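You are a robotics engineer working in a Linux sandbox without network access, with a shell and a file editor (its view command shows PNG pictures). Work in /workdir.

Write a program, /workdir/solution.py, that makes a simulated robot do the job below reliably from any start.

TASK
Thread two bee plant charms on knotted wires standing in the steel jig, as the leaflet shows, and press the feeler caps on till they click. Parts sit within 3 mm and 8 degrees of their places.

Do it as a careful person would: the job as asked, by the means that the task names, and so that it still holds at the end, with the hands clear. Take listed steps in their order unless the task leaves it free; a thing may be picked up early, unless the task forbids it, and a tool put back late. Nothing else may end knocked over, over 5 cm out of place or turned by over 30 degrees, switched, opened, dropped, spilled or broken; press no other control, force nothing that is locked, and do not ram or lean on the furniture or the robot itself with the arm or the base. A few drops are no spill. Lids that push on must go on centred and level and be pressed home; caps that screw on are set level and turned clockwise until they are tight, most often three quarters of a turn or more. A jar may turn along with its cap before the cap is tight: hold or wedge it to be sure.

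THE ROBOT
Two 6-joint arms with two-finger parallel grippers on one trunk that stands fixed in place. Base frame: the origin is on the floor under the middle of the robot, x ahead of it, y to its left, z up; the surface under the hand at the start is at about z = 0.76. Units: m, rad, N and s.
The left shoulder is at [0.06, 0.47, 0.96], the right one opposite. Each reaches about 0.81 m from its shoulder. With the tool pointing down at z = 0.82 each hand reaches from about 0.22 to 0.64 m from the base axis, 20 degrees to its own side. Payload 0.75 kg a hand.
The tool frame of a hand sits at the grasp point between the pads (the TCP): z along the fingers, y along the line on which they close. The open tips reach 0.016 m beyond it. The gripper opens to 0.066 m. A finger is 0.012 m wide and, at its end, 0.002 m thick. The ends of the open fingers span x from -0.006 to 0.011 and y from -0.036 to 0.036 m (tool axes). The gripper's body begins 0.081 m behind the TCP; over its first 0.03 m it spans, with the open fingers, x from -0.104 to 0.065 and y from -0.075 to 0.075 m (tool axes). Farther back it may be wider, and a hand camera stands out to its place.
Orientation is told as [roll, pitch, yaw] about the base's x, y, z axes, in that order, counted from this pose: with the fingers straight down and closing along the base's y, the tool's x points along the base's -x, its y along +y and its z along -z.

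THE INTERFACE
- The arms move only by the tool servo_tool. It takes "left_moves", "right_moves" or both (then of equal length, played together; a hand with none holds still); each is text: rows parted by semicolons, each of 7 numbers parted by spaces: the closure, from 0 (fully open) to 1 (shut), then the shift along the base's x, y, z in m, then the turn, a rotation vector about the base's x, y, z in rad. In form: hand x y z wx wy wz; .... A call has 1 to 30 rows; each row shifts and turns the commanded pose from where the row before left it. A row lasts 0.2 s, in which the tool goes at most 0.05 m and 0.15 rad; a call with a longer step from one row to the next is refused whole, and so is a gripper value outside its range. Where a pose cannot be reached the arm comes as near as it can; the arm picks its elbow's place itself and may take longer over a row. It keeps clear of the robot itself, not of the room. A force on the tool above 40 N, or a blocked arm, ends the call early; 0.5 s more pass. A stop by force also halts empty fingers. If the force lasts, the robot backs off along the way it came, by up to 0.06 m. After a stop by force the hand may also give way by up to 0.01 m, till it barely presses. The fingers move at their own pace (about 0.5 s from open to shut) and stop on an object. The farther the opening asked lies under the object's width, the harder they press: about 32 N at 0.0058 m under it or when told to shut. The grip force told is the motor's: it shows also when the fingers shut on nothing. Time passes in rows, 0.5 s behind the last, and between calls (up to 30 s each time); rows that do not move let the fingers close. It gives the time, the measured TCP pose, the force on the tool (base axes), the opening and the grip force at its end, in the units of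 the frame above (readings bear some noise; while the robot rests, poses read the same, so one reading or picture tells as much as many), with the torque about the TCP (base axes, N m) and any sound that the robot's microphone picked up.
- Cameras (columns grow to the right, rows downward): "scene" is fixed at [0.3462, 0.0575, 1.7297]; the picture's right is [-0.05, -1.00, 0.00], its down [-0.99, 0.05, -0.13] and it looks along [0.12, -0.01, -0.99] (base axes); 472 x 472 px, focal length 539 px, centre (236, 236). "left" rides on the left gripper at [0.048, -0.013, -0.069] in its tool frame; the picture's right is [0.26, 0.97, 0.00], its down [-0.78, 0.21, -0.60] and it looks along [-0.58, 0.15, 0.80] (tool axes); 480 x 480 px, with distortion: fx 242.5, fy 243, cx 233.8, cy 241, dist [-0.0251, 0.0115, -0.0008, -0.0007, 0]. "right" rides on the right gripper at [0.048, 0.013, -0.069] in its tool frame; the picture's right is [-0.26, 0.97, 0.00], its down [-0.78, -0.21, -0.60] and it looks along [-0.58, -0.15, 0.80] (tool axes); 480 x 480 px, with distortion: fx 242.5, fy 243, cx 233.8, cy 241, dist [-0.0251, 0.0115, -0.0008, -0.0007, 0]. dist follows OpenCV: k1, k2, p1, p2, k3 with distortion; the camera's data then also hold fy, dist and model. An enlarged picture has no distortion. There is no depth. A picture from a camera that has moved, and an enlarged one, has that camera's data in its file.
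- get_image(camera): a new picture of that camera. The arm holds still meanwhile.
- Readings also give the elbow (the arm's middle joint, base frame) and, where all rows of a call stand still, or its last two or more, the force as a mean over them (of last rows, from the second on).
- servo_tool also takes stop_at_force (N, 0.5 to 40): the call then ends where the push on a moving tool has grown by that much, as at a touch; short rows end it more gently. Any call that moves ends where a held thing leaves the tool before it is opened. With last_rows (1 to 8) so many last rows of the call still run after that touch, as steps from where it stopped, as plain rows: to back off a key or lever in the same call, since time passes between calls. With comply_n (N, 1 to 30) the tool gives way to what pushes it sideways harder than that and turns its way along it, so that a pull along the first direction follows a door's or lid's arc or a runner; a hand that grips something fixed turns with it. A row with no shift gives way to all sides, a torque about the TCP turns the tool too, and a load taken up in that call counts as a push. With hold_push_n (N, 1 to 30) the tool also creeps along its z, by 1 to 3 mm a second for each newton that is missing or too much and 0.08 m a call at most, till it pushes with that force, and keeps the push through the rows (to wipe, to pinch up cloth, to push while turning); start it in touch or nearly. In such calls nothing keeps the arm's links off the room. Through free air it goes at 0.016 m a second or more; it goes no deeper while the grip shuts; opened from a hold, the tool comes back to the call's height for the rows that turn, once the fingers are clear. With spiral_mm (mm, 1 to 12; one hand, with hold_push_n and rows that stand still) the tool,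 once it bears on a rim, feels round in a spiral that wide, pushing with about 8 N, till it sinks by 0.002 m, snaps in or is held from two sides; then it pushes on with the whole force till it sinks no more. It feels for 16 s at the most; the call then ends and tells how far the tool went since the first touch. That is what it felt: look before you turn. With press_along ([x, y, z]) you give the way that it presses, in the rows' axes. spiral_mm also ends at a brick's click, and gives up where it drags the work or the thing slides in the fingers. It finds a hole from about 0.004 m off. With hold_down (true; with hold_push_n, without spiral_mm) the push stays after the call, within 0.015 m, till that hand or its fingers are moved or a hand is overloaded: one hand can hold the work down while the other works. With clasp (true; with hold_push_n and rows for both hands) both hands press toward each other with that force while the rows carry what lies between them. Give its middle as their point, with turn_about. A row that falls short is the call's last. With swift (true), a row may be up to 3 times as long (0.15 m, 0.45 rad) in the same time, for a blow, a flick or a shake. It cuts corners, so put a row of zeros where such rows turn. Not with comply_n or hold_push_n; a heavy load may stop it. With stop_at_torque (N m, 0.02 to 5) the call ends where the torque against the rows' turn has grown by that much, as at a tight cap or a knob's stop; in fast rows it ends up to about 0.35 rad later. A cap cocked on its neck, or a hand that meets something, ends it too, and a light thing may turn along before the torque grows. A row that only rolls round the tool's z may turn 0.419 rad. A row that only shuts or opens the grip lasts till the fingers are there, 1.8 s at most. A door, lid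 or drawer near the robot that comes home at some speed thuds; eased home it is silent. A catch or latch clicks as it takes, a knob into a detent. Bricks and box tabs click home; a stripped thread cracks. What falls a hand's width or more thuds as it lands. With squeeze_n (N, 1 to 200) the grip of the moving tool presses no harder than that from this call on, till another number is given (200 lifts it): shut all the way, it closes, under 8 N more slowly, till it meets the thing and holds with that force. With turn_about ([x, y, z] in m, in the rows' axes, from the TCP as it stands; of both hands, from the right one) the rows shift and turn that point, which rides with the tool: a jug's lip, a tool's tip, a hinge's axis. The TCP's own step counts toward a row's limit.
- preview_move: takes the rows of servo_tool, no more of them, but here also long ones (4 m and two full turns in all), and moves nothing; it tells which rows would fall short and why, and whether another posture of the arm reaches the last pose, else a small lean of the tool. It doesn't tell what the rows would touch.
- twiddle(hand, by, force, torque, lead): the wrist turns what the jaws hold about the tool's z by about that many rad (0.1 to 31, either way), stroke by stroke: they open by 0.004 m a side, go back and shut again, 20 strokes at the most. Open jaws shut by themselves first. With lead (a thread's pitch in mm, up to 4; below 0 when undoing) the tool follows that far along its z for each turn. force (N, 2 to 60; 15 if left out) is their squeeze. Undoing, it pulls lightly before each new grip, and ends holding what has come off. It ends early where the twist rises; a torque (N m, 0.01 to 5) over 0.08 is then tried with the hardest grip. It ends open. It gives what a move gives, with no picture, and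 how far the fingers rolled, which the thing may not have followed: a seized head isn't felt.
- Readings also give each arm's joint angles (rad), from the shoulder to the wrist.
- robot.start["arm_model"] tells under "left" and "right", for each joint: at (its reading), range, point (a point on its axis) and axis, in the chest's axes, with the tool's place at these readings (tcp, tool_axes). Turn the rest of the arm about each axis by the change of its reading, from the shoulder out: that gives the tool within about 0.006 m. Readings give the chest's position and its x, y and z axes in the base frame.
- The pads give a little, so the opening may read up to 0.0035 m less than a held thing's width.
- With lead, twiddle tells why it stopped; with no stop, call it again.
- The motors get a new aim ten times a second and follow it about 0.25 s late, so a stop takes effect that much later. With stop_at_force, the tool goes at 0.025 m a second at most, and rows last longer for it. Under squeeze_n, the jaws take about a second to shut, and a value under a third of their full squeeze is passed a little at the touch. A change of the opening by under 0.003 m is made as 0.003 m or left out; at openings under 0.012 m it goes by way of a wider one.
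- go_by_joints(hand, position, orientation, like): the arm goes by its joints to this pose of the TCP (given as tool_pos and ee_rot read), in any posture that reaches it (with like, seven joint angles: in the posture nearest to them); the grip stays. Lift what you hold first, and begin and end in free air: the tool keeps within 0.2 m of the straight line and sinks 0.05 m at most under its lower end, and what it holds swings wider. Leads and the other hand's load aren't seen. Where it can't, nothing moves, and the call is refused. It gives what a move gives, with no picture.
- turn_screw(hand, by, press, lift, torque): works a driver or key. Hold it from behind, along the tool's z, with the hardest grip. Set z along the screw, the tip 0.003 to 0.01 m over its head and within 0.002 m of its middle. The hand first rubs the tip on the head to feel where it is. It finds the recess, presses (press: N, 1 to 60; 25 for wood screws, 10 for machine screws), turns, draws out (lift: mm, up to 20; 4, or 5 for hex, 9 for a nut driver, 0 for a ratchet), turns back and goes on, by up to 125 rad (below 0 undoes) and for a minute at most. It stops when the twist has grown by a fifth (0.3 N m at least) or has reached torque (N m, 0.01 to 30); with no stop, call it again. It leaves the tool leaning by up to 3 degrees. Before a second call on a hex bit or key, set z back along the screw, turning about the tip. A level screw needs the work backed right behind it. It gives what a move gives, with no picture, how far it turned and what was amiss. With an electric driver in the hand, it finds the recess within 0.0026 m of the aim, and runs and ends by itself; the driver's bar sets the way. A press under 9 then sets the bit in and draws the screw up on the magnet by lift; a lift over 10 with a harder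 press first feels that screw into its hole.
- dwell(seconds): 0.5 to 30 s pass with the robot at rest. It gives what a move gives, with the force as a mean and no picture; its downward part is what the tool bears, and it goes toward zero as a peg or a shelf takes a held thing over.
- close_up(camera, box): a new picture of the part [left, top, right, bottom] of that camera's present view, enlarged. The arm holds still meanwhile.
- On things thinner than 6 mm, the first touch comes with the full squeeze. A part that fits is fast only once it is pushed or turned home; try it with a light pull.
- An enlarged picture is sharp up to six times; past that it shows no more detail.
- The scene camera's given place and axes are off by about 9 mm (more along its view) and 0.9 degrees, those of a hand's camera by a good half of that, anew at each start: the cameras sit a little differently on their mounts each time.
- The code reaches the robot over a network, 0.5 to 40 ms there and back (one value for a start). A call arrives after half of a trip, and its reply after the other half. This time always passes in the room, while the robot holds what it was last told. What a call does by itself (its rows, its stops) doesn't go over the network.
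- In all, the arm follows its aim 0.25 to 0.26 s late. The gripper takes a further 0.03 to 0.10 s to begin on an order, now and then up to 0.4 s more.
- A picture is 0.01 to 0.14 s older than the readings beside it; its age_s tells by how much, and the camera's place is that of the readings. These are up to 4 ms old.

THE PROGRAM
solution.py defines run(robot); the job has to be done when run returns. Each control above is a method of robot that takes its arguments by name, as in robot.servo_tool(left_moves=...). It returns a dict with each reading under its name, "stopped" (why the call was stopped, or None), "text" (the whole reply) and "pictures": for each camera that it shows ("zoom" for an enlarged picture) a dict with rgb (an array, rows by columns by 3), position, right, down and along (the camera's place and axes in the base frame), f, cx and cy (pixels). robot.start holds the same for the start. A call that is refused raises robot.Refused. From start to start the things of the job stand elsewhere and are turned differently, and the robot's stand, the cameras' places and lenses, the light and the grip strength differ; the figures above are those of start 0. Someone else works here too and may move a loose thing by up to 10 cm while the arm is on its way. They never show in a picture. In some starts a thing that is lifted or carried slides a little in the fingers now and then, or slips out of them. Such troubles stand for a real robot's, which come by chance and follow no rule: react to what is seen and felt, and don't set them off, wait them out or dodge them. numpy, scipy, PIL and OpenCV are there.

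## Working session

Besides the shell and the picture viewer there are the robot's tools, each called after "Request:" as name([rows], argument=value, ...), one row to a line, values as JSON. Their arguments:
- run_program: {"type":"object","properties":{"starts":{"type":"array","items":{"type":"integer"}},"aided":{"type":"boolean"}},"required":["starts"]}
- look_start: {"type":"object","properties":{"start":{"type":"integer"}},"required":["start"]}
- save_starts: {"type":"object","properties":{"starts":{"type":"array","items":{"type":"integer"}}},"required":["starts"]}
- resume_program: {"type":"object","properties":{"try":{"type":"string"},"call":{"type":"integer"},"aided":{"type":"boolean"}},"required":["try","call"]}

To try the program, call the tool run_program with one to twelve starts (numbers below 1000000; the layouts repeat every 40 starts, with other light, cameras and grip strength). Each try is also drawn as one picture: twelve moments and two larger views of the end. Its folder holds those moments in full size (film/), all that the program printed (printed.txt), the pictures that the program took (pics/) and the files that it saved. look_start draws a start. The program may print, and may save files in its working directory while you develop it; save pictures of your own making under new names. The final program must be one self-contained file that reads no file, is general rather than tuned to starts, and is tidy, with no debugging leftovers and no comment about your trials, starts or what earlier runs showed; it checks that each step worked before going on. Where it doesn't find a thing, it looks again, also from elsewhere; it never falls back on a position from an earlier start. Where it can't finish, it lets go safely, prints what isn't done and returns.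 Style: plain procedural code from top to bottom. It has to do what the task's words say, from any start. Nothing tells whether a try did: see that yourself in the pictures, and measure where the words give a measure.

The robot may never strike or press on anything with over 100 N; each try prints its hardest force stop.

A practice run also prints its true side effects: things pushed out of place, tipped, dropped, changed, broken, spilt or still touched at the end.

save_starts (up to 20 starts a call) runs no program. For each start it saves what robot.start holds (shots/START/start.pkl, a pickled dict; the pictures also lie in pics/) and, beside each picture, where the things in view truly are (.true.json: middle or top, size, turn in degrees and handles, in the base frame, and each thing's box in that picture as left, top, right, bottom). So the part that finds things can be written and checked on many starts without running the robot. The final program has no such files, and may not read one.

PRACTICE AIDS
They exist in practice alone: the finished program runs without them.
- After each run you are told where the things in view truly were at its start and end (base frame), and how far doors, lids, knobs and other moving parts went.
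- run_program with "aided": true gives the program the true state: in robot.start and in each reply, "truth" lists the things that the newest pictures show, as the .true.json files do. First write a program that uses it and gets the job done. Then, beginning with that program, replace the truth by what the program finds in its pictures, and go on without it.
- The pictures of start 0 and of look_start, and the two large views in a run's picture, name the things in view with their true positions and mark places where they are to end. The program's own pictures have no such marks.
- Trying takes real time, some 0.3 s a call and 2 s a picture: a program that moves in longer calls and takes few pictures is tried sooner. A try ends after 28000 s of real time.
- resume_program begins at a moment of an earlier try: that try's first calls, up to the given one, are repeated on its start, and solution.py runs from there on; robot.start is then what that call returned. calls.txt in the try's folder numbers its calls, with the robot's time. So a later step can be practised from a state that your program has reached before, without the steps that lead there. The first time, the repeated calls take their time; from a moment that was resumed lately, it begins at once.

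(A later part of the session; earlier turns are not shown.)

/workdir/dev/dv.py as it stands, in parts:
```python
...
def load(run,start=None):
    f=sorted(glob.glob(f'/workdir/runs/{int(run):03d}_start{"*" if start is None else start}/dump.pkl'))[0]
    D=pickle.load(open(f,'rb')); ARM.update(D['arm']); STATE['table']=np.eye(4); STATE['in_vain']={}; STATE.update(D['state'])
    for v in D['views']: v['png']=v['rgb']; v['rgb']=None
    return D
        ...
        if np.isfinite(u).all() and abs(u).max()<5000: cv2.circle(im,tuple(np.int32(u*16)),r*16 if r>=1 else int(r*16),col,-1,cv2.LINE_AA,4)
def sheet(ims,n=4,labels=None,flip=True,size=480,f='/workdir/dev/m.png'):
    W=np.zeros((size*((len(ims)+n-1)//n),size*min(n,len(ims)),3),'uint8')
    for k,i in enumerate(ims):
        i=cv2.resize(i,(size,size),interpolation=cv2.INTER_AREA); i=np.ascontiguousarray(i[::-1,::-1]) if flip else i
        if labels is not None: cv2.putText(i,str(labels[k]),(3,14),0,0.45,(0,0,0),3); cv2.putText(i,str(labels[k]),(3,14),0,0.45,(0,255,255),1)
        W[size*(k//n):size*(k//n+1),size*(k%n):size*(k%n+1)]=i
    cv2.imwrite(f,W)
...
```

Request:
run_program(starts=[80,82,83,86,32,33,34,35,36,37,38,39])

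```text
start 80: the program ran to its end; ended at 3107 s after 1643 calls; force stops 0; side effects: none; picture: runs/034_start80/film.png
truly, at the start (base frame, m): knotted twin wire middle [0.548, 0.146, 0.832], turned -90.0 degrees; tail bead middle [0.445, 0.155, 0.78], turned -90.0 degrees; striped body bead middle [0.553, -0.17, 0.771], turned -106.0 degrees; collar bead middle [0.445, 0.205, 0.779], turned -90.0 degrees; eyelet with wings middle [0.421, -0.001, 0.778], turned -169.0 degrees; eyed head bead middle [0.355, 0.081, 0.766], turned -42.0 degrees; knotted twin wire middle [0.548, -0.046, 0.832], turned -90.0 degrees; tail bead middle [0.445, -0.055, 0.78], turned -90.0 degrees; striped body bead middle [0.493, 0.274, 0.771], turned 19.0 degrees; collar bead middle [0.445, -0.105, 0.779], turned -90.0 degrees; eyelet with wings middle [0.59, 0.1, 0.766], turned -70.0 degrees; eyed head bead middle [0.367, 0.092, 0.766], turned 104.0 degrees; feeler cap middle [0.349, 0.015, 0.764], turned 159.0 degrees; feeler cap middle [0.372, -0.019, 0.764], turned -105.0 degrees; threading jig middle [0.505, 0.05, 0.784], turned -90.0 degrees; pin board middle [0.495, 0.05, 0.777], turned -90.0 degrees
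truly, at the end (base frame, m): knotted twin wire middle [0.481, 0.097, 0.834], turned -88.0 degrees; tail bead middle [0.48, 0.097, 0.833], turned -86.0 degrees; striped body bead middle [0.481, 0.097, 0.848], turned -131.0 degrees; collar bead middle [0.487, 0.027, 0.863], turned -21.0 degrees; eyelet with wings middle [0.482, 0.097, 0.874], turned 94.0 degrees; eyed head bead middle [0.487, 0.027, 0.881], turned -83.0 degrees; knotted twin wire middle [0.486, 0.027, 0.834], turned -61.0 degrees; tail bead middle [0.486, 0.027, 0.833], turned -142.0 degrees; striped body bead middle [0.486, 0.027, 0.848], turned 110.0 degrees; collar bead middle [0.481, 0.097, 0.863], turned -36.0 degrees; eyelet with wings middle [0.487, 0.027, 0.874], turned -83.0 degrees; eyed head bead middle [0.481, 0.097, 0.881], turned -87.0 degrees; feeler cap middle [0.482, 0.096, 0.9], turned 94.0 degrees; feeler cap middle [0.487, 0.027, 0.9], turned 96.0 degrees; vise jaw middle [0.329, 0.57, 0.824], slid to 0.01 (shut 0.0, open 0.03); vise crank middle [0.278, 0.57, 0.792], turned to 900.0 degrees (shut 0.0, open 2690.0)
truly, parts that move: vise jaw slides from 0 (shut) to 30 (open) mm: 10 at the start, 10 to 10 on the way, 10 at the end; vise crank turns from 0 (shut) to 2690 (open) degrees: 900 at the start, 900 to 900 on the way, 900 at the end; pliers handle turns from 0 (shut) to 34 (open) degrees: 0 at the start, 0 to 0 on the way, 0 at the end; tool drawer slides from 0 (shut) to 320 (open) mm: 0 at the start, 0 to 0 on the way, 0 at the end
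Both charms are threaded and their caps have clicked on.

start 82: the program ran to its end; ended at 2697 s after 1492 calls; force stops 0; side effects: none; picture: runs/034_start82/film.png
truly, at the start (base frame, m): knotted twin wire middle [0.548, 0.046, 0.832], turned -90.0 degrees; tail bead middle [0.445, 0.055, 0.78], turned -90.0 degrees; striped body bead middle [0.589, -0.18, 0.771], turned 64.0 degrees; collar bead middle [0.445, 0.105, 0.779], turned -90.0 degrees; eyelet with wings middle [0.363, -0.071, 0.769], turned 65.0 degrees; eyed head bead middle [0.35, -0.021, 0.766], turned 126.0 degrees; knotted twin wire middle [0.548, -0.146, 0.832], turned -90.0 degrees; tail bead middle [0.445, -0.155, 0.78], turned -90.0 degrees; striped body bead middle [0.385, 0.134, 0.771], turned 68.0 degrees; collar bead middle [0.445, -0.205, 0.779], turned -90.0 degrees; eyelet with wings middle [0.398, -0.064, 0.764], turned -100.0 degrees; eyed head bead middle [0.392, 0.026, 0.766], turned 145.0 degrees; feeler cap middle [0.378, -0.169, 0.764], turned -67.0 degrees; feeler cap middle [0.372, 0.075, 0.764], turned 50.0 degrees; threading jig middle [0.505, -0.05, 0.784], turned -90.0 degrees; pin board middle [0.495, -0.05, 0.777], turned -90.0 degrees
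truly, at the end (base frame, m): knotted twin wire middle [0.528, -0.008, 0.834], turned 176.0 degrees; tail bead middle [0.529, -0.008, 0.832], turned 176.0 degrees; striped body bead middle [0.533, -0.077, 0.848], turned 54.0 degrees; collar bead middle [0.528, -0.008, 0.863], turned -160.0 degrees; eyelet with wings middle [0.533, -0.077, 0.874], turned 96.0 degrees; eyed head bead middle [0.534, -0.077, 0.881], turned -86.0 degrees; knotted twin wire middle [0.534, -0.077, 0.834], turned -77.0 degrees; tail bead middle [0.534, -0.076, 0.833], turned 167.0 degrees; striped body bead middle [0.528, -0.008, 0.848], turned 75.0 degrees; collar bead middle [0.533, -0.076, 0.863], turned -88.0 degrees; eyelet with wings middle [0.529, -0.008, 0.874], turned 95.0 degrees; eyed head bead middle [0.528, -0.009, 0.881], turned -87.0 degrees; feeler cap middle [0.533, -0.077, 0.9], turned 94.0 degrees; feeler cap middle [0.529, -0.009, 0.9], turned 95.0 degrees; vise jaw middle [0.329, 0.47, 0.824], slid to 0.01 (shut 0.0, open 0.03); vise crank middle [0.278, 0.47, 0.792], turned to 900.0 degrees (shut 0.0, open 2690.0)
truly, parts that move: vise jaw slides from 0 (shut) to 30 (open) mm: 10 at the start, 10 to 10 on the way, 10 at the end; vise crank turns from 0 (shut) to 2690 (open) degrees: 900 at the start, 900 to 900 on the way, 900 at the end; pliers handle turns from 0 (shut) to 34 (open) degrees: 0 at the start, 0 to 0 on the way, 0 at the end; tool drawer slides from 0 (shut) to 320 (open) mm: 0 at the start, 0 to 0 on the way, 0 at the end
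Both charms are threaded and their caps have clicked on.

start 83: the program ran to its end; ended at 3339 s after 1803 calls; force stops 0; side effects: none; picture: runs/034_start83/film.png
truly, at the start (base frame, m): knotted twin wire middle [0.548, 0.046, 0.832], turned -90.0 degrees; tail bead middle [0.445, 0.055, 0.78], turned -90.0 degrees; striped body bead middle [0.394, 0.065, 0.767], turned 104.0 degrees; collar bead middle [0.445, 0.105, 0.779], turned -90.0 degrees; eyelet with wings middle [0.363, 0.069, 0.769], turned 66.0 degrees; eyed head bead middle [0.512, -0.188, 0.776], turned -39.0 degrees; knotted twin wire middle [0.548, -0.146, 0.832], turned -90.0 degrees; tail bead middle [0.445, -0.155, 0.78], turned -90.0 degrees; striped body bead middle [0.485, -0.236, 0.781], turned -147.0 degrees; collar bead middle [0.445, -0.205, 0.779], turned -90.0 degrees; eyelet with wings middle [0.387, -0.109, 0.764], turned -36.0 degrees; eyed head bead middle [0.355, -0.002, 0.766], turned -85.0 degrees; feeler cap middle [0.49, 0.05, 0.774], turned 111.0 degrees; feeler cap middle [0.531, -0.239, 0.774], turned -80.0 degrees; threading jig middle [0.505, -0.05, 0.784], turned -90.0 degrees; pin board middle [0.495, -0.05, 0.777], turned -90.0 degrees
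truly, at the end (base frame, m): knotted twin wire middle [0.504, -0.015, 0.834], turned -160.0 degrees; tail bead middle [0.503, -0.015, 0.833], turned 157.0 degrees; striped body bead middle [0.503, -0.015, 0.848], turned -77.0 degrees; collar bead middle [0.504, -0.014, 0.863], turned -175.0 degrees; eyelet with wings middle [0.503, -0.087, 0.874], turned 91.0 degrees; eyed head bead middle [0.503, -0.087, 0.881], turned -91.0 degrees; knotted twin wire middle [0.503, -0.086, 0.834], turned -110.0 degrees; tail bead middle [0.504, -0.086, 0.833], turned -109.0 degrees; striped body bead middle [0.504, -0.087, 0.848], turned -155.0 degrees; collar bead middle [0.503, -0.087, 0.863], turned -87.0 degrees; eyelet with wings middle [0.503, -0.014, 0.874], turned 89.0 degrees; eyed head bead middle [0.503, -0.014, 0.881], turned -94.0 degrees; feeler cap middle [0.503, -0.014, 0.9], turned 87.0 degrees; feeler cap middle [0.503, -0.087, 0.9], turned 91.0 degrees; vise jaw middle [0.329, 0.47, 0.824], slid to 0.01 (shut 0.0, open 0.03); vise crank middle [0.278, 0.47, 0.792], turned to 900.0 degrees (shut 0.0, open 2690.0)
truly, parts that move: vise jaw slides from 0 (shut) to 30 (open) mm: 10 at the start, 10 to 10 on the way, 10 at the end; vise crank turns from 0 (shut) to 2690 (open) degrees: 900 at the start, 900 to 900 on the way, 900 at the end; tool drawer slides from 0 (shut) to 320 (open) mm: 0 at the start, 0 to 0 on the way, 0 at the end; pliers handle turns from 0 (shut) to 34 (open) degrees: 0 at the start, 0 to 0 on the way, 0 at the end
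Both charms are threaded and their caps have clicked on.

start 86: the program ran to its end; ended at 3964 s after 2132 calls; force stops 0; side effects: none; picture: runs/034_start86/film.png
truly, at the start (base frame, m): knotted twin wire middle [0.548, 0.046, 0.832], turned -90.0 degrees; tail bead middle [0.445, 0.055, 0.78], turned -90.0 degrees; striped body bead middle [0.384, -0.235, 0.771], turned 18.0 degrees; collar bead middle [0.445, 0.105, 0.779], turned -90.0 degrees; eyelet with wings middle [0.591, 0.084, 0.764], turned -87.0 degrees; eyed head bead middle [0.44, -0.098, 0.776], turned 66.0 degrees; knotted twin wire middle [0.548, -0.146, 0.832], turned -90.0 degrees; tail bead middle [0.445, -0.155, 0.78], turned -90.0 degrees; striped body bead middle [0.411, -0.188, 0.78], turned 70.0 degrees; collar bead middle [0.445, -0.205, 0.779], turned -90.0 degrees; eyelet with wings middle [0.4, -0.025, 0.765], turned -76.0 degrees; eyed head bead middle [0.364, -0.053, 0.766], turned 142.0 degrees; feeler cap middle [0.569, 0.185, 0.764], turned 144.0 degrees; feeler cap middle [0.571, -0.098, 0.774], turned -142.0 degrees; threading jig middle [0.505, -0.05, 0.784], turned -90.0 degrees; pin board middle [0.495, -0.05, 0.777], turned -90.0 degrees
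truly, at the end (base frame, m): knotted twin wire middle [0.498, 0.004, 0.834], turned -174.0 degrees; tail bead middle [0.498, 0.003, 0.833], turned -69.0 degrees; striped body bead middle [0.502, -0.066, 0.848], turned 32.0 degrees; collar bead middle [0.502, -0.066, 0.863], turned -20.0 degrees; eyelet with wings middle [0.498, 0.004, 0.874], turned -87.0 degrees; eyed head bead middle [0.502, -0.066, 0.881], turned -86.0 degrees; knotted twin wire middle [0.502, -0.067, 0.834], turned -63.0 degrees; tail bead middle [0.502, -0.066, 0.833], turned 163.0 degrees; striped body bead middle [0.498, 0.004, 0.848], turned -39.0 degrees; collar bead middle [0.498, 0.004, 0.863], turned -53.0 degrees; eyelet with wings middle [0.503, -0.066, 0.874], turned 93.0 degrees; eyed head bead middle [0.498, 0.005, 0.881], turned -88.0 degrees; feeler cap middle [0.499, 0.005, 0.9], turned 92.0 degrees; feeler cap middle [0.503, -0.066, 0.9], turned 92.0 degrees; vise jaw middle [0.329, 0.47, 0.824], slid to 0.01 (shut 0.0, open 0.03); vise crank middle [0.278, 0.47, 0.792], turned to 900.0 degrees (shut 0.0, open 2690.0)
truly, parts that move: vise crank turns from 0 (shut) to 2690 (open) degrees: 900 at the start, 900 to 900 on the way, 900 at the end; vise jaw slides from 0 (shut) to 30 (open) mm: 10 at the start, 10 to 10 on the way, 10 at the end
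Both charms are threaded and their caps have clicked on.

start 32: the program ran to its end; ended at 4257 s after 2360 calls; force stops 0; side effects: none; picture: runs/034_start32/film.png
truly, at the start (base frame, m): knotted twin wire middle [0.548, 0.146, 0.832], turned -90.0 degrees; tail bead middle [0.445, 0.155, 0.78], turned -90.0 degrees; striped body bead middle [0.481, -0.16, 0.771], turned -154.0 degrees; collar bead middle [0.445, 0.205, 0.779], turned -90.0 degrees; eyelet with wings middle [0.362, 0.121, 0.769], turned 96.0 degrees; eyed head bead middle [0.408, 0.286, 0.766], turned 31.0 degrees; knotted twin wire middle [0.548, -0.046, 0.832], turned -90.0 degrees; tail bead middle [0.445, -0.055, 0.78], turned -90.0 degrees; striped body bead middle [0.563, -0.167, 0.767], turned -148.0 degrees; collar bead middle [0.445, -0.105, 0.779], turned -90.0 degrees; eyelet with wings middle [0.585, 0.013, 0.769], turned -85.0 degrees; eyed head bead middle [0.356, -0.143, 0.766], turned 107.0 degrees; feeler cap middle [0.454, 0.002, 0.774], turned 120.0 degrees; feeler cap middle [0.395, -0.065, 0.764], turned -55.0 degrees; threading jig middle [0.505, 0.05, 0.784], turned -90.0 degrees; pin board middle [0.495, 0.05, 0.777], turned -90.0 degrees
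truly, at the end (base frame, m): knotted twin wire middle [0.485, 0.093, 0.834], turned -89.0 degrees; tail bead middle [0.486, 0.093, 0.833], turned -89.0 degrees; striped body bead middle [0.485, 0.092, 0.848], turned 163.0 degrees; collar bead middle [0.485, 0.092, 0.863], turned -97.0 degrees; eyelet with wings middle [0.485, 0.092, 0.874], turned 93.0 degrees; eyed head bead middle [0.485, 0.092, 0.881], turned -86.0 degrees; knotted twin wire middle [0.49, 0.023, 0.834], turned -74.0 degrees; tail bead middle [0.489, 0.023, 0.833], turned -74.0 degrees; striped body bead middle [0.489, 0.023, 0.848], turned 25.0 degrees; collar bead middle [0.489, 0.022, 0.863], turned -65.0 degrees; eyelet with wings middle [0.489, 0.022, 0.874], turned -86.0 degrees; eyed head bead middle [0.489, 0.022, 0.881], turned -90.0 degrees; feeler cap middle [0.485, 0.092, 0.9], turned 94.0 degrees; feeler cap middle [0.489, 0.022, 0.9], turned 95.0 degrees; vise jaw middle [0.329, 0.57, 0.824], slid to 0.01 (shut 0.0, open 0.03); vise crank middle [0.278, 0.57, 0.792], turned to 900.0 degrees (shut 0.0, open 2690.0)
truly, parts that move: vise jaw slides from 0 (shut) to 30 (open) mm: 10 at the start, 10 to 10 on the way, 10 at the end; vise crank turns from 0 (shut) to 2690 (open) degrees: 900 at the start, 900 to 900 on the way, 900 at the end; pliers handle turns from 0 (shut) to 34 (open) degrees: 0 at the start, 0 to 0 on the way, 0 at the end; tool drawer slides from 0 (shut) to 320 (open) mm: 0 at the start, 0 to 0 on the way, 0 at the end
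Both charms are threaded and their caps have clicked on.

start 33: the program ran to its end; ended at 2715 s after 1500 calls; force stops 0; side effects: none; picture: runs/034_start33/film.png
truly, at the start (base frame, m): knotted twin wire middle [0.548, 0.146, 0.832], turned -90.0 degrees; tail bead middle [0.445, 0.155, 0.78], turned -90.0 degrees; striped body bead middle [0.401, 0.038, 0.771], turned -25.0 degrees; collar bead middle [0.445, 0.205, 0.779], turned -90.0 degrees; eyelet with wings middle [0.456, 0.293, 0.769], turned 42.0 degrees; eyed head bead middle [0.524, -0.028, 0.776], turned -88.0 degrees; knotted twin wire middle [0.548, -0.046, 0.832], turned -90.0 degrees; tail bead middle [0.445, -0.055, 0.78], turned -90.0 degrees; striped body bead middle [0.4, -0.008, 0.771], turned 57.0 degrees; collar bead middle [0.445, -0.105, 0.779], turned -90.0 degrees; eyelet with wings middle [0.578, -0.192, 0.769], turned -31.0 degrees; eyed head bead middle [0.389, -0.142, 0.766], turned -78.0 degrees; feeler cap middle [0.424, 0.075, 0.774], turned 83.0 degrees; feeler cap middle [0.36, 0.052, 0.764], turned -96.0 degrees; threading jig middle [0.505, 0.05, 0.784], turned -90.0 degrees; pin board middle [0.495, 0.05, 0.777], turned -90.0 degrees
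truly, at the end (base frame, m): knotted twin wire middle [0.506, 0.085, 0.834], turned -113.0 degrees; tail bead middle [0.506, 0.086, 0.833], turned -71.0 degrees; striped body bead middle [0.505, 0.014, 0.848], turned -19.0 degrees; collar bead middle [0.507, 0.085, 0.863], turned -99.0 degrees; eyelet with wings middle [0.507, 0.086, 0.874], turned 90.0 degrees; eyed head bead middle [0.505, 0.014, 0.881], turned -88.0 degrees; knotted twin wire middle [0.505, 0.014, 0.834], turned -62.0 degrees; tail bead middle [0.505, 0.014, 0.833], turned -53.0 degrees; striped body bead middle [0.507, 0.085, 0.848], turned 59.0 degrees; collar bead middle [0.505, 0.014, 0.863], turned -50.0 degrees; eyelet with wings middle [0.505, 0.014, 0.874], turned 92.0 degrees; eyed head bead middle [0.507, 0.086, 0.881], turned -90.0 degrees; feeler cap middle [0.505, 0.014, 0.9], turned 90.0 degrees; feeler cap middle [0.508, 0.086, 0.9], turned 91.0 degrees; wire bending jig middle [0.53, 0.59, 0.794], turned -80.0 degrees; pair of wings middle [0.636, 0.324, 0.765], turned -87.0 degrees
truly, parts that move: pliers handle turns from 0 (shut) to 34 (open) degrees: 0 at the start, 0 to 0 on the way, 0 at the end; tool drawer slides from 0 (shut) to 320 (open) mm: 0 at the start, 0 to 0 on the way, 0 at the end
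Both charms are threaded and their caps have clicked on.

start 34: the program ran to its end; ended at 3671 s after 1977 calls; force stops 0; side effects: none; picture: runs/034_start34/film.png
truly, at the start (base frame, m): knotted twin wire middle [0.548, 0.046, 0.832], turned -90.0 degrees; tail bead middle [0.445, 0.055, 0.78], turned -90.0 degrees; striped body bead middle [0.514, 0.158, 0.771], turned -23.0 degrees; collar bead middle [0.445, 0.105, 0.779], turned -90.0 degrees; eyelet with wings middle [0.504, 0.069, 0.779], turned -91.0 degrees; eyed head bead middle [0.598, -0.207, 0.766], turned 159.0 degrees; knotted twin wire middle [0.548, -0.146, 0.832], turned -90.0 degrees; tail bead middle [0.445, -0.155, 0.78], turned -90.0 degrees; striped body bead middle [0.411, 0.052, 0.78], turned 81.0 degrees; collar bead middle [0.445, -0.205, 0.779], turned -90.0 degrees; eyelet with wings middle [0.501, -0.317, 0.769], turned -30.0 degrees; eyed head bead middle [0.358, 0.013, 0.766], turned -79.0 degrees; feeler cap middle [0.433, 0.157, 0.766], turned 87.0 degrees; feeler cap middle [0.363, -0.188, 0.764], turned 23.0 degrees; threading jig middle [0.505, -0.05, 0.784], turned -90.0 degrees; pin board middle [0.495, -0.05, 0.777], turned -90.0 degrees
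truly, at the end (base frame, m): knotted twin wire middle [0.486, -0.028, 0.834], turned -166.0 degrees; tail bead middle [0.486, -0.028, 0.833], turned 163.0 degrees; striped body bead middle [0.486, -0.028, 0.848], turned -28.0 degrees; collar bead middle [0.486, -0.028, 0.863], turned -52.0 degrees; eyelet with wings middle [0.486, -0.029, 0.874], turned -97.0 degrees; eyed head bead middle [0.481, -0.098, 0.881], turned -94.0 degrees; knotted twin wire middle [0.481, -0.097, 0.834], turned -71.0 degrees; tail bead middle [0.48, -0.097, 0.833], turned -78.0 degrees; striped body bead middle [0.48, -0.098, 0.848], turned 145.0 degrees; collar bead middle [0.481, -0.098, 0.863], turned 135.0 degrees; eyelet with wings middle [0.481, -0.098, 0.874], turned 86.0 degrees; eyed head bead middle [0.487, -0.029, 0.881], turned -99.0 degrees; feeler cap middle [0.487, -0.029, 0.9], turned 85.0 degrees; feeler cap middle [0.481, -0.098, 0.9], turned 86.0 degrees; vise jaw middle [0.329, 0.47, 0.824], slid to 0.01 (shut 0.0, open 0.03); vise crank middle [0.278, 0.47, 0.792], turned to 900.0 degrees (shut 0.0, open 2690.0)
truly, parts that move: vise jaw slides from 0 (shut) to 30 (open) mm: 10 at the start, 10 to 10 on the way, 10 at the end; vise crank turns from 0 (shut) to 2690 (open) degrees: 900 at the start, 900 to 900 on the way, 900 at the end; pliers handle turns from 0 (shut) to 34 (open) degrees: 0 at the start, 0 to 0 on the way, 0 at the end; tool drawer slides from 0 (shut) to 320 (open) mm: 0 at the start, 0 to 0 on the way, 0 at the end; pliers handle turns from 0 (shut) to 23 (open) degrees: 22.6 at the start, 22.6 to 22.6 on the way, 22.6 at the end
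Both charms are threaded and their caps have clicked on.

start 35: the program ran to its end; ended at 3217 s after 1735 calls; force stops 0; side effects: none; picture: runs/034_start35/film.png
truly, at the start (base frame, m): knotted twin wire middle [0.548, 0.046, 0.832], turned -90.0 degrees; tail bead middle [0.445, 0.055, 0.78], turned -90.0 degrees; striped body bead middle [0.468, -0.258, 0.771], turned 165.0 degrees; collar bead middle [0.445, 0.105, 0.779], turned -90.0 degrees; eyelet with wings middle [0.386, 0.13, 0.764], turned -64.0 degrees; eyed head bead middle [0.448, 0.002, 0.776], turned 59.0 degrees; knotted twin wire middle [0.548, -0.146, 0.832], turned -90.0 degrees; tail bead middle [0.445, -0.155, 0.78], turned -90.0 degrees; striped body bead middle [0.391, -0.068, 0.771], turned 169.0 degrees; collar bead middle [0.445, -0.205, 0.779], turned -90.0 degrees; eyelet with wings middle [0.479, -0.319, 0.769], turned -81.0 degrees; eyed head bead middle [0.391, -0.227, 0.766], turned 68.0 degrees; feeler cap middle [0.423, 0.183, 0.764], turned 152.0 degrees; feeler cap middle [0.389, -0.27, 0.764], turned -2.0 degrees; threading jig middle [0.505, -0.05, 0.784], turned -90.0 degrees; pin board middle [0.495, -0.05, 0.777], turned -90.0 degrees
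truly, at the end (base frame, m): knotted twin wire middle [0.504, -0.016, 0.834], turned -164.0 degrees; tail bead middle [0.504, -0.017, 0.833], turned -164.0 degrees; striped body bead middle [0.506, -0.085, 0.848], turned 166.0 degrees; collar bead middle [0.504, -0.017, 0.863], turned -141.0 degrees; eyelet with wings middle [0.504, -0.017, 0.874], turned 89.0 degrees; eyed head bead middle [0.506, -0.085, 0.881], turned -89.0 degrees; knotted twin wire middle [0.505, -0.085, 0.834], turned -66.0 degrees; tail bead middle [0.506, -0.085, 0.832], turned -68.0 degrees; striped body bead middle [0.504, -0.017, 0.848], turned 159.0 degrees; collar bead middle [0.506, -0.084, 0.863], turned -89.0 degrees; eyelet with wings middle [0.506, -0.085, 0.874], turned 91.0 degrees; eyed head bead middle [0.504, -0.017, 0.881], turned -93.0 degrees; feeler cap middle [0.504, -0.018, 0.9], turned 88.0 degrees; feeler cap middle [0.507, -0.085, 0.9], turned 91.0 degrees; wire bending jig middle [0.53, 0.49, 0.794], turned -80.0 degrees; pair of wings middle [0.636, 0.224, 0.765], turned -87.0 degrees
truly, parts that move: pliers handle turns from 0 (shut) to 34 (open) degrees: 0 at the start, 0 to 0 on the way, 0 at the end; tool drawer slides from 0 (shut) to 320 (open) mm: 0 at the start, 0 to 0 on the way, 0 at the end; pliers handle turns from 0 (shut) to 23 (open) degrees: 22.6 at the start, 22.6 to 22.6 on the way, 22.6 at the end; vise jaw slides from 0 (shut) to 30 (open) mm: 10 at the start, 10 to 10 on the way, 10 at the end; vise crank turns from 0 (shut) to 2690 (open) degrees: 900 at the start, 900 to 900 on the way, 900 at the end
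Both charms are threaded and their caps have clicked on.

start 36: the program ran to its end; ended at 2700 s after 1500 calls; force stops 0; side effects: none; picture: runs/034_start36/film.png
truly, at the start (base frame, m): tail bead middle [0.445, 0.105, 0.78], turned -90.0 degrees; striped body bead middle [0.413, 0.216, 0.771], turned -32.0 degrees; collar bead middle [0.445, 0.155, 0.779], turned -90.0 degrees; eyelet with wings middle [0.402, 0.18, 0.774], turned -178.0 degrees; eyed head bead middle [0.42, -0.003, 0.776], turned 153.0 degrees; knotted twin wire middle [0.548, -0.096, 0.832], turned -90.0 degrees; tail bead middle [0.445, -0.105, 0.78], turned -90.0 degrees; striped body bead middle [0.362, 0.125, 0.771], turned 16.0 degrees; collar bead middle [0.445, -0.155, 0.779], turned -90.0 degrees; eyelet with wings middle [0.484, -0.223, 0.769], turned 35.0 degrees; eyed head bead middle [0.573, -0.149, 0.776], turned -177.0 degrees; feeler cap middle [0.373, 0.045, 0.764], turned -124.0 degrees; feeler cap middle [0.555, -0.25, 0.764], turned -48.0 degrees; threading jig middle [0.505, 0.0, 0.784], turned -90.0 degrees; pin board middle [0.495, 0.0, 0.777], turned -90.0 degrees; pair of wings middle [0.636, 0.274, 0.765], turned -87.0 degrees
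truly, at the end (base frame, m): knotted twin wire middle [0.504, 0.035, 0.834], turned -87.0 degrees; tail bead middle [0.504, 0.035, 0.832], turned -72.0 degrees; striped body bead middle [0.506, -0.035, 0.848], turned 92.0 degrees; collar bead middle [0.503, 0.036, 0.863], turned -87.0 degrees; eyelet with wings middle [0.503, 0.036, 0.874], turned 91.0 degrees; eyed head bead middle [0.503, 0.036, 0.881], turned -91.0 degrees; knotted twin wire middle [0.506, -0.035, 0.834], turned -67.0 degrees; tail bead middle [0.506, -0.035, 0.833], turned -88.0 degrees; striped body bead middle [0.503, 0.035, 0.848], turned 22.0 degrees; collar bead middle [0.506, -0.035, 0.863], turned -96.0 degrees; eyelet with wings middle [0.506, -0.035, 0.874], turned 88.0 degrees; eyed head bead middle [0.506, -0.036, 0.881], turned -90.0 degrees; feeler cap middle [0.503, 0.036, 0.9], turned 90.0 degrees; feeler cap middle [0.506, -0.036, 0.9], turned 91.0 degrees; pair of wings middle [0.636, 0.274, 0.765], turned -87.0 degrees; wing dish middle [0.655, 0.275, 0.771], turned -90.0 degrees
truly, parts that move: pliers handle turns from 0 (shut) to 34 (open) degrees: 0 at the start, 0 to 0 on the way, 0 at the end; tool drawer slides from 0 (shut) to 320 (open) mm: 0 at the start, 0 to 0 on the way, 0 at the end; pliers handle turns from 0 (shut) to 34 (open) degrees: 0 at the start, 0 to 0 on the way, 0 at the end; pliers handle turns from 0 (shut) to 23 (open) degrees: 22.6 at the start, 22.6 to 22.6 on the way, 22.6 at the end; vise jaw slides from 0 (shut) to 30 (open) mm: 10 at the start, 10 to 10 on the way, 10 at the end
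Both charms are threaded and their caps have clicked on.

start 37: the program ran to its end; ended at 3784 s after 2020 calls; force stops 0; side effects: none; picture: runs/034_start37/film.png
truly, at the start (base frame, m): knotted twin wire middle [0.548, 0.046, 0.832], turned -90.0 degrees; tail bead middle [0.445, 0.055, 0.78], turned -90.0 degrees; striped body bead middle [0.396, 0.014, 0.767], turned 77.0 degrees; collar bead middle [0.445, 0.105, 0.779], turned -90.0 degrees; eyelet with wings middle [0.385, -0.1, 0.769], turned -55.0 degrees; eyed head bead middle [0.598, -0.195, 0.766], turned -159.0 degrees; knotted twin wire middle [0.548, -0.146, 0.832], turned -90.0 degrees; tail bead middle [0.445, -0.155, 0.78], turned -90.0 degrees; striped body bead middle [0.493, -0.211, 0.781], turned 113.0 degrees; collar bead middle [0.445, -0.205, 0.779], turned -90.0 degrees; eyelet with wings middle [0.387, 0.098, 0.769], turned -71.0 degrees; eyed head bead middle [0.349, 0.046, 0.766], turned 34.0 degrees; feeler cap middle [0.428, 0.157, 0.766], turned -90.0 degrees; feeler cap middle [0.363, -0.195, 0.764], turned -166.0 degrees; threading jig middle [0.505, -0.05, 0.784], turned -90.0 degrees; pin board middle [0.495, -0.05, 0.777], turned -90.0 degrees
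truly, at the end (base frame, m): knotted twin wire middle [0.529, -0.03, 0.834], turned -121.0 degrees; tail bead middle [0.529, -0.03, 0.833], turned -145.0 degrees; striped body bead middle [0.529, -0.03, 0.848], turned 125.0 degrees; collar bead middle [0.53, -0.03, 0.863], turned -47.0 degrees; eyelet with wings middle [0.525, -0.101, 0.874], turned -94.0 degrees; eyed head bead middle [0.525, -0.102, 0.881], turned -93.0 degrees; knotted twin wire middle [0.524, -0.101, 0.834], turned -88.0 degrees; tail bead middle [0.525, -0.101, 0.832], turned -89.0 degrees; striped body bead middle [0.525, -0.101, 0.848], turned 71.0 degrees; collar bead middle [0.525, -0.101, 0.863], turned -86.0 degrees; eyelet with wings middle [0.53, -0.03, 0.874], turned -97.0 degrees; eyed head bead middle [0.53, -0.03, 0.881], turned -97.0 degrees; feeler cap middle [0.53, -0.029, 0.9], turned 83.0 degrees; feeler cap middle [0.525, -0.102, 0.9], turned 87.0 degrees; vise jaw middle [0.329, 0.47, 0.824], slid to 0.01 (shut 0.0, open 0.03); vise crank middle [0.278, 0.47, 0.792], turned to 900.0 degrees (shut 0.0, open 2690.0)
truly, parts that move: vise crank turns from 0 (shut) to 2690 (open) degrees: 900 at the start, 900 to 900 on the way, 900 at the end; pliers handle turns from 0 (shut) to 34 (open) degrees: 0 at the start, 0 to 0 on the way, 0 at the end; tool drawer slides from 0 (shut) to 320 (open) mm: 0 at the start, 0 to 0 on the way, 0 at the end; vise jaw slides from 0 (shut) to 30 (open) mm: 10 at the start, 10 to 10 on the way, 10 at the end
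Both charms are threaded and their caps have clicked on.

start 38: the program ran to its end; ended at 2783 s after 1561 calls; force stops 0; side effects: none; picture: runs/034_start38/film.png
truly, at the start (base frame, m): knotted twin wire middle [0.548, 0.046, 0.832], turned -90.0 degrees; tail bead middle [0.445, 0.055, 0.78], turned -90.0 degrees; striped body bead middle [0.388, -0.208, 0.771], turned 79.0 degrees; collar bead middle [0.445, 0.105, 0.779], turned -90.0 degrees; eyelet with wings middle [0.544, 0.201, 0.769], turned 73.0 degrees; eyed head bead middle [0.476, 0.12, 0.776], turned -147.0 degrees; knotted twin wire middle [0.548, -0.146, 0.832], turned -90.0 degrees; tail bead middle [0.445, -0.155, 0.78], turned -90.0 degrees; striped body bead middle [0.541, -0.27, 0.771], turned 119.0 degrees; collar bead middle [0.445, -0.205, 0.779], turned -90.0 degrees; eyelet with wings middle [0.399, -0.152, 0.764], turned 97.0 degrees; eyed head bead middle [0.487, -0.292, 0.766], turned 158.0 degrees; feeler cap middle [0.445, -0.082, 0.774], turned 162.0 degrees; feeler cap middle [0.559, -0.306, 0.764], turned -17.0 degrees; threading jig middle [0.505, -0.05, 0.784], turned -90.0 degrees; pin board middle [0.495, -0.05, 0.777], turned -90.0 degrees
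truly, at the end (base frame, m): knotted twin wire middle [0.526, -0.003, 0.834], turned -153.0 degrees; tail bead middle [0.526, -0.003, 0.833], turned 180.0 degrees; striped body bead middle [0.534, -0.073, 0.848], turned 79.0 degrees; collar bead middle [0.526, -0.004, 0.863], turned -155.0 degrees; eyelet with wings middle [0.525, -0.004, 0.874], turned 95.0 degrees; eyed head bead middle [0.525, -0.004, 0.881], turned -83.0 degrees; knotted twin wire middle [0.533, -0.073, 0.834], turned -88.0 degrees; tail bead middle [0.533, -0.073, 0.833], turned -86.0 degrees; striped body bead middle [0.526, -0.004, 0.848], turned 72.0 degrees; collar bead middle [0.534, -0.073, 0.863], turned -86.0 degrees; eyelet with wings middle [0.534, -0.073, 0.874], turned -86.0 degrees; eyed head bead middle [0.535, -0.073, 0.881], turned -85.0 degrees; feeler cap middle [0.525, -0.004, 0.9], turned 95.0 degrees; feeler cap middle [0.535, -0.073, 0.9], turned 95.0 degrees; vise jaw middle [0.329, 0.47, 0.824], slid to 0.01 (shut 0.0, open 0.03); vise crank middle [0.278, 0.47, 0.792], turned to 900.0 degrees (shut 0.0, open 2690.0)
truly, parts that move: vise crank turns from 0 (shut) to 2690 (open) degrees: 900 at the start, 900 to 900 on the way, 900 at the end; vise jaw slides from 0 (shut) to 30 (open) mm: 10 at the start, 10 to 10 on the way, 10 at the end; pliers handle turns from 0 (shut) to 34 (open) degrees: 0 at the start, 0 to 0 on the way, 0 at the end; pliers handle turns from 0 (shut) to 23 (open) degrees: 22.6 at the start, 22.6 to 22.6 on the way, 22.6 at the end
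Both charms are threaded and their caps have clicked on.

start 39: the program ran to its end; ended at 4343 s after 2511 calls; force stops 0; side effects: none; picture: runs/034_start39/film.png
truly, at the start (base frame, m): knotted twin wire middle [0.548, 0.046, 0.832], turned -90.0 degrees; tail bead middle [0.445, 0.055, 0.78], turned -90.0 degrees; striped body bead middle [0.363, -0.101, 0.771], turned 28.0 degrees; collar bead middle [0.445, 0.105, 0.779], turned -90.0 degrees; eyelet with wings middle [0.385, -0.01, 0.764], turned 42.0 degrees; eyed head bead middle [0.598, 0.128, 0.766], turned 145.0 degrees; knotted twin wire middle [0.548, -0.146, 0.832], turned -90.0 degrees; tail bead middle [0.445, -0.155, 0.78], turned -90.0 degrees; striped body bead middle [0.547, 0.137, 0.781], turned 57.0 degrees; collar bead middle [0.445, -0.205, 0.779], turned -90.0 degrees; eyelet with wings middle [0.422, -0.101, 0.779], turned 76.0 degrees; eyed head bead middle [0.577, -0.19, 0.776], turned -4.0 degrees; feeler cap middle [0.408, 0.189, 0.764], turned 150.0 degrees; feeler cap middle [0.455, -0.259, 0.768], turned -28.0 degrees; threading jig middle [0.505, -0.05, 0.784], turned -90.0 degrees; pin board middle [0.495, -0.05, 0.777], turned -90.0 degrees
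truly, at the end (base frame, m): knotted twin wire middle [0.504, -0.013, 0.834], turned -175.0 degrees; tail bead middle [0.504, -0.013, 0.833], turned 176.0 degrees; striped body bead middle [0.504, -0.086, 0.848], turned 19.0 degrees; collar bead middle [0.504, -0.012, 0.863], turned -180.0 degrees; eyelet with wings middle [0.504, -0.012, 0.874], turned -90.0 degrees; eyed head bead middle [0.504, -0.012, 0.881], turned -90.0 degrees; knotted twin wire middle [0.504, -0.085, 0.834], turned -115.0 degrees; tail bead middle [0.504, -0.085, 0.832], turned -92.0 degrees; striped body bead middle [0.504, -0.013, 0.848], turned 47.0 degrees; collar bead middle [0.504, -0.086, 0.863], turned -99.0 degrees; eyelet with wings middle [0.503, -0.087, 0.874], turned 84.0 degrees; eyed head bead middle [0.503, -0.087, 0.881], turned -95.0 degrees; feeler cap middle [0.503, -0.012, 0.9], turned 87.0 degrees; feeler cap middle [0.503, -0.087, 0.9], turned 92.0 degrees; vise jaw middle [0.329, 0.47, 0.824], slid to 0.01 (shut 0.0, open 0.03); wire bending jig middle [0.53, 0.49, 0.794], turned -80.0 degrees
truly, parts that move: vise jaw slides from 0 (shut) to 30 (open) mm: 10 at the start, 10 to 10 on the way, 10 at the end; tool drawer slides from 0 (shut) to 320 (open) mm: 0 at the start, 0 to 0 on the way, 0 at the end; vise crank turns from 0 (shut) to 2690 (open) degrees: 900 at the start, 900 to 900 on the way, 900 at the end
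Both charms are threaded and their caps have clicked on.
```

```bash
cd /workdir; cmp solution.py dev/final_034.py && echo "solution.py is the tested build"; ls runs/034_start32 runs/034_start32/film; for s in 80 82 83 86 32 33 34 35 36 37 38 39; do echo "$s: $(cat runs/034_start$s/printed.txt) | $(ls runs/034_start$s/pics | wc -l) files"; done; head -5 runs/034_start32/calls.txt; ls runs/034_start32/pics | tail -6
```

```text
solution.py is the tested build
runs/034_start32:
calls.txt
film
film.png
pics
printed.txt
solution.py

runs/034_start32/film:
00_0s.png
01_70s.png
02_182s.png
03_379s.png
04_743s.png
05_1021s.png
06_1412s.png
07_1941s.png
08_2662s.png
09_3117s.png
10_3644s.png
11_4257s.png
80: Both charms are threaded and their caps have clicked on. | 720 files
82: Both charms are threaded and their caps have clicked on. | 608 files
83: Both charms are threaded and their caps have clicked on. | 684 files
86: Both charms are threaded and their caps have clicked on. | 822 files
32: Both charms are threaded and their caps have clicked on. | 876 files
33: Both charms are threaded and their caps have clicked on. | 604 files
34: Both charms are threaded and their caps have clicked on. | 780 files
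35: Both charms are threaded and their caps have clicked on. | 682 files
36: Both charms are threaded and their caps have clicked on. | 638 files
37: Both charms are threaded and their caps have clicked on. | 800 files
38: Both charms are threaded and their caps have clicked on. | 622 files
39: Both charms are threaded and their caps have clicked on. | 874 files
1 3.1 s servo_tool
2 5.2 s servo_tool
3 5.2 s get_image
4 7.8 s servo_tool
5 7.8 s close_up
985_zoom.json
985_zoom.png
997_zoom.json
997_zoom.png
998_zoom.json
998_zoom.png
```

View /workdir/runs/034_start39/film.png

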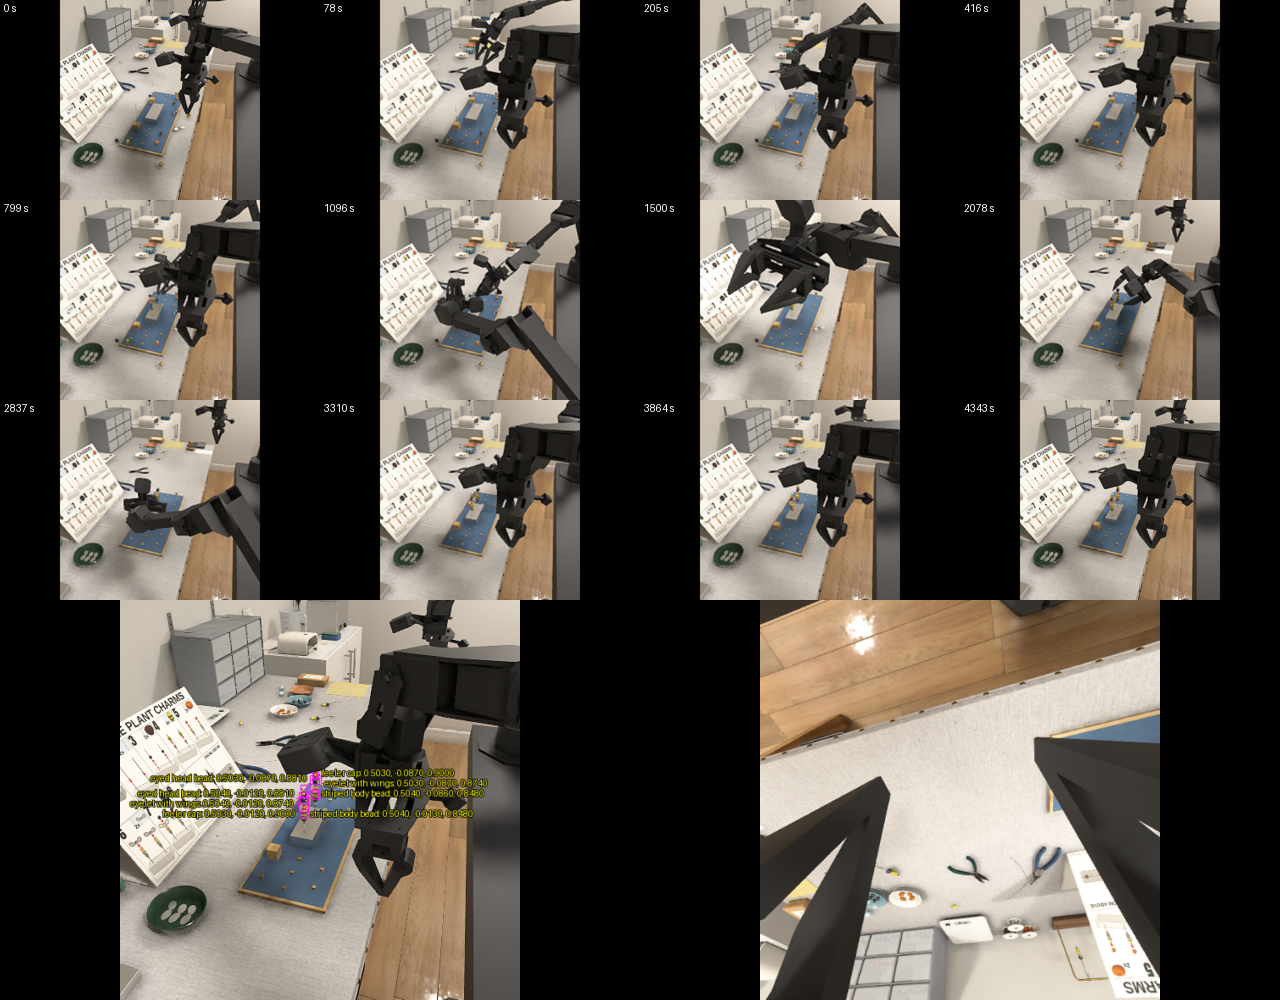

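```bash
cd /workdir; cat > dev/check34.py <<'E'
import numpy as np, glob, cv2, os, re, json
# per start, per charm: wire xy, wings turn, head turn, cap xy, cap turn (from the true end poses)
T={80:[((481,97),94,-87,(482,96),94),((486,27),-83,-83,(487,27),96)],
82:[((528,-8),95,-87,(529,-9),95),((534,-77),96,-86,(533,-77),94)],
83:[((504,-15),89,-94,(503,-14),87),((503,-86),91,-91,(503,-87),91)],
86:[((498,4),-87,-88,(499,5),92),((502,-67),93,-86,(503,-66),92)],
32:[((485,93),93,-86,(485,92),94),((490,23),-86,-90,(489,22),95)],
33:[((506,85),90,-90,(508,86),91),((505,14),92,-88,(505,14),90)],
34:[((486,-28),-97,-99,(487,-29),85),((481,-97),86,-94,(481,-98),86)],
35:[((504,-16),89,-93,(504,-18),88),((505,-85),91,-89,(507,-85),91)],
36:[((504,35),91,-91,(503,36),90),((506,-35),88,-90,(506,-36),91)],
37:[((529,-30),-97,-97,(530,-29),83),((524,-101),-94,-93,(525,-102),87)],
38:[((526,-3),95,-83,(525,-4),95),((533,-73),-86,-85,(535,-73),95)],
39:[((504,-13),-90,-90,(503,-12),87),((504,-85),84,-95,(503,-87),92)]}
ims=[]
for s,(a,b) in T.items():
    k=(140-26)/(140-74)
    off=[np.subtract(c[3],c[0])*k for c in (a,b)]
    holes=[np.subtract(c[3],o) for c,o in zip((a,b),off)]
    d=holes[0]-holes[1]; jig=np.degrees(np.arctan2(-d[0],d[1]))
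    e=[[ (c[1]-jig)%180-90, (c[2]+90-jig+180)%360-180, (c[4]-jig)%180-90] for c in (a,b)]
    print(s,'jig turn %5.1f'%jig,'errors',np.round(e).astype(int).tolist(),'cap aside ~',[round(float(np.linalg.norm(o)),1) for o in off])
    fs=sorted(glob.glob(f'runs/034_start{s}/pics/*_zoom.png'),key=lambda f:int(os.path.basename(f).split('_')[0]))[-4:]
    def front(f):
        j=json.load(open(f[:-4]+'.json')); return j['along'][0]
    f=max(fs,key=front); im=cv2.imread(f); j=json.load(open(f[:-4]+'.json'))
    ang=np.degrees(np.arctan2(j['right'][2],-j['down'][2]))
    n=im.shape[0]; im=cv2.warpAffine(im,cv2.getRotationMatrix2D((n/2,n/2),ang,1),(n,n)); im=cv2.resize(im,(480,480))
    cv2.putText(im,str(s),(5,24),0,0.8,(0,255,255),2); ims.append(im)
cv2.imwrite('dev/m.png',np.vstack([np.hstack(ims[i:i+4]) for i in (0,4,8)]))
E
python dev/check34.py; for s in 80 82 83 86 32 33 34 35 36 37 38 39; do echo "$s $(awk '{print $4}' runs/034_start$s/calls.txt | sort | uniq -c | tr '\n' ' ')"; done; grep -v "servo_tool$\|close_up$\|get_image$" runs/034_start*/calls.txt | head -20
```

```text
80 jig turn   4.0 errors [[0, -1, 0], [3, 3, 2]] cap aside ~ [2.4, 1.7]
82 jig turn   6.1 errors [[-1, -3, -1], [0, -2, -2]] cap aside ~ [2.4, 1.7]
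83 jig turn  -1.4 errors [[0, -3, -2], [2, 0, 2]] cap aside ~ [2.4, 1.7]
86 jig turn   3.2 errors [[0, -1, -1], [0, 1, -1]] cap aside ~ [2.4, 2.4]
32 jig turn   4.7 errors [[-2, -1, -1], [-1, -5, 0]] cap aside ~ [1.7, 2.4]
33 jig turn   0.4 errors [[0, 0, 1], [2, 2, 0]] cap aside ~ [3.9, 0.0]
34 jig turn  -3.5 errors [[-3, -5, -1], [0, 0, 0]] cap aside ~ [2.4, 1.7]
35 jig turn  -0.4 errors [[-1, -3, -2], [1, 1, 1]] cap aside ~ [3.5, 3.5]
36 jig turn   1.1 errors [[0, -2, -1], [-3, -1, 0]] cap aside ~ [2.4, 1.7]
37 jig turn  -4.1 errors [[-3, -3, -3], [0, 1, 1]] cap aside ~ [2.4, 2.4]
38 jig turn   3.9 errors [[1, 3, 1], [0, 1, 1]] cap aside ~ [2.4, 3.5]
39 jig turn  -0.0 errors [[0, 0, -3], [-6, -5, 2]] cap aside ~ [2.4, 3.9]
80     356 close_up       1 get_image    1286 servo_tool 
82     300 close_up       1 get_image    1191 servo_tool 
83     338 close_up       1 get_image    1464 servo_tool 
86     407 close_up       1 get_image    1724 servo_tool 
32     434 close_up       1 get_image    1925 servo_tool 
33     298 close_up       1 get_image    1201 servo_tool 
34     386 close_up       1 get_image    1590 servo_tool 
35     337 close_up       1 get_image    1397 servo_tool 
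36     315 close_up       1 get_image    1184 servo_tool 
37     396 close_up       1 get_image    1623 servo_tool 
38     307 close_up       1 get_image    1253 servo_tool 
39     433 close_up       1 get_image    2077 servo_tool 
```

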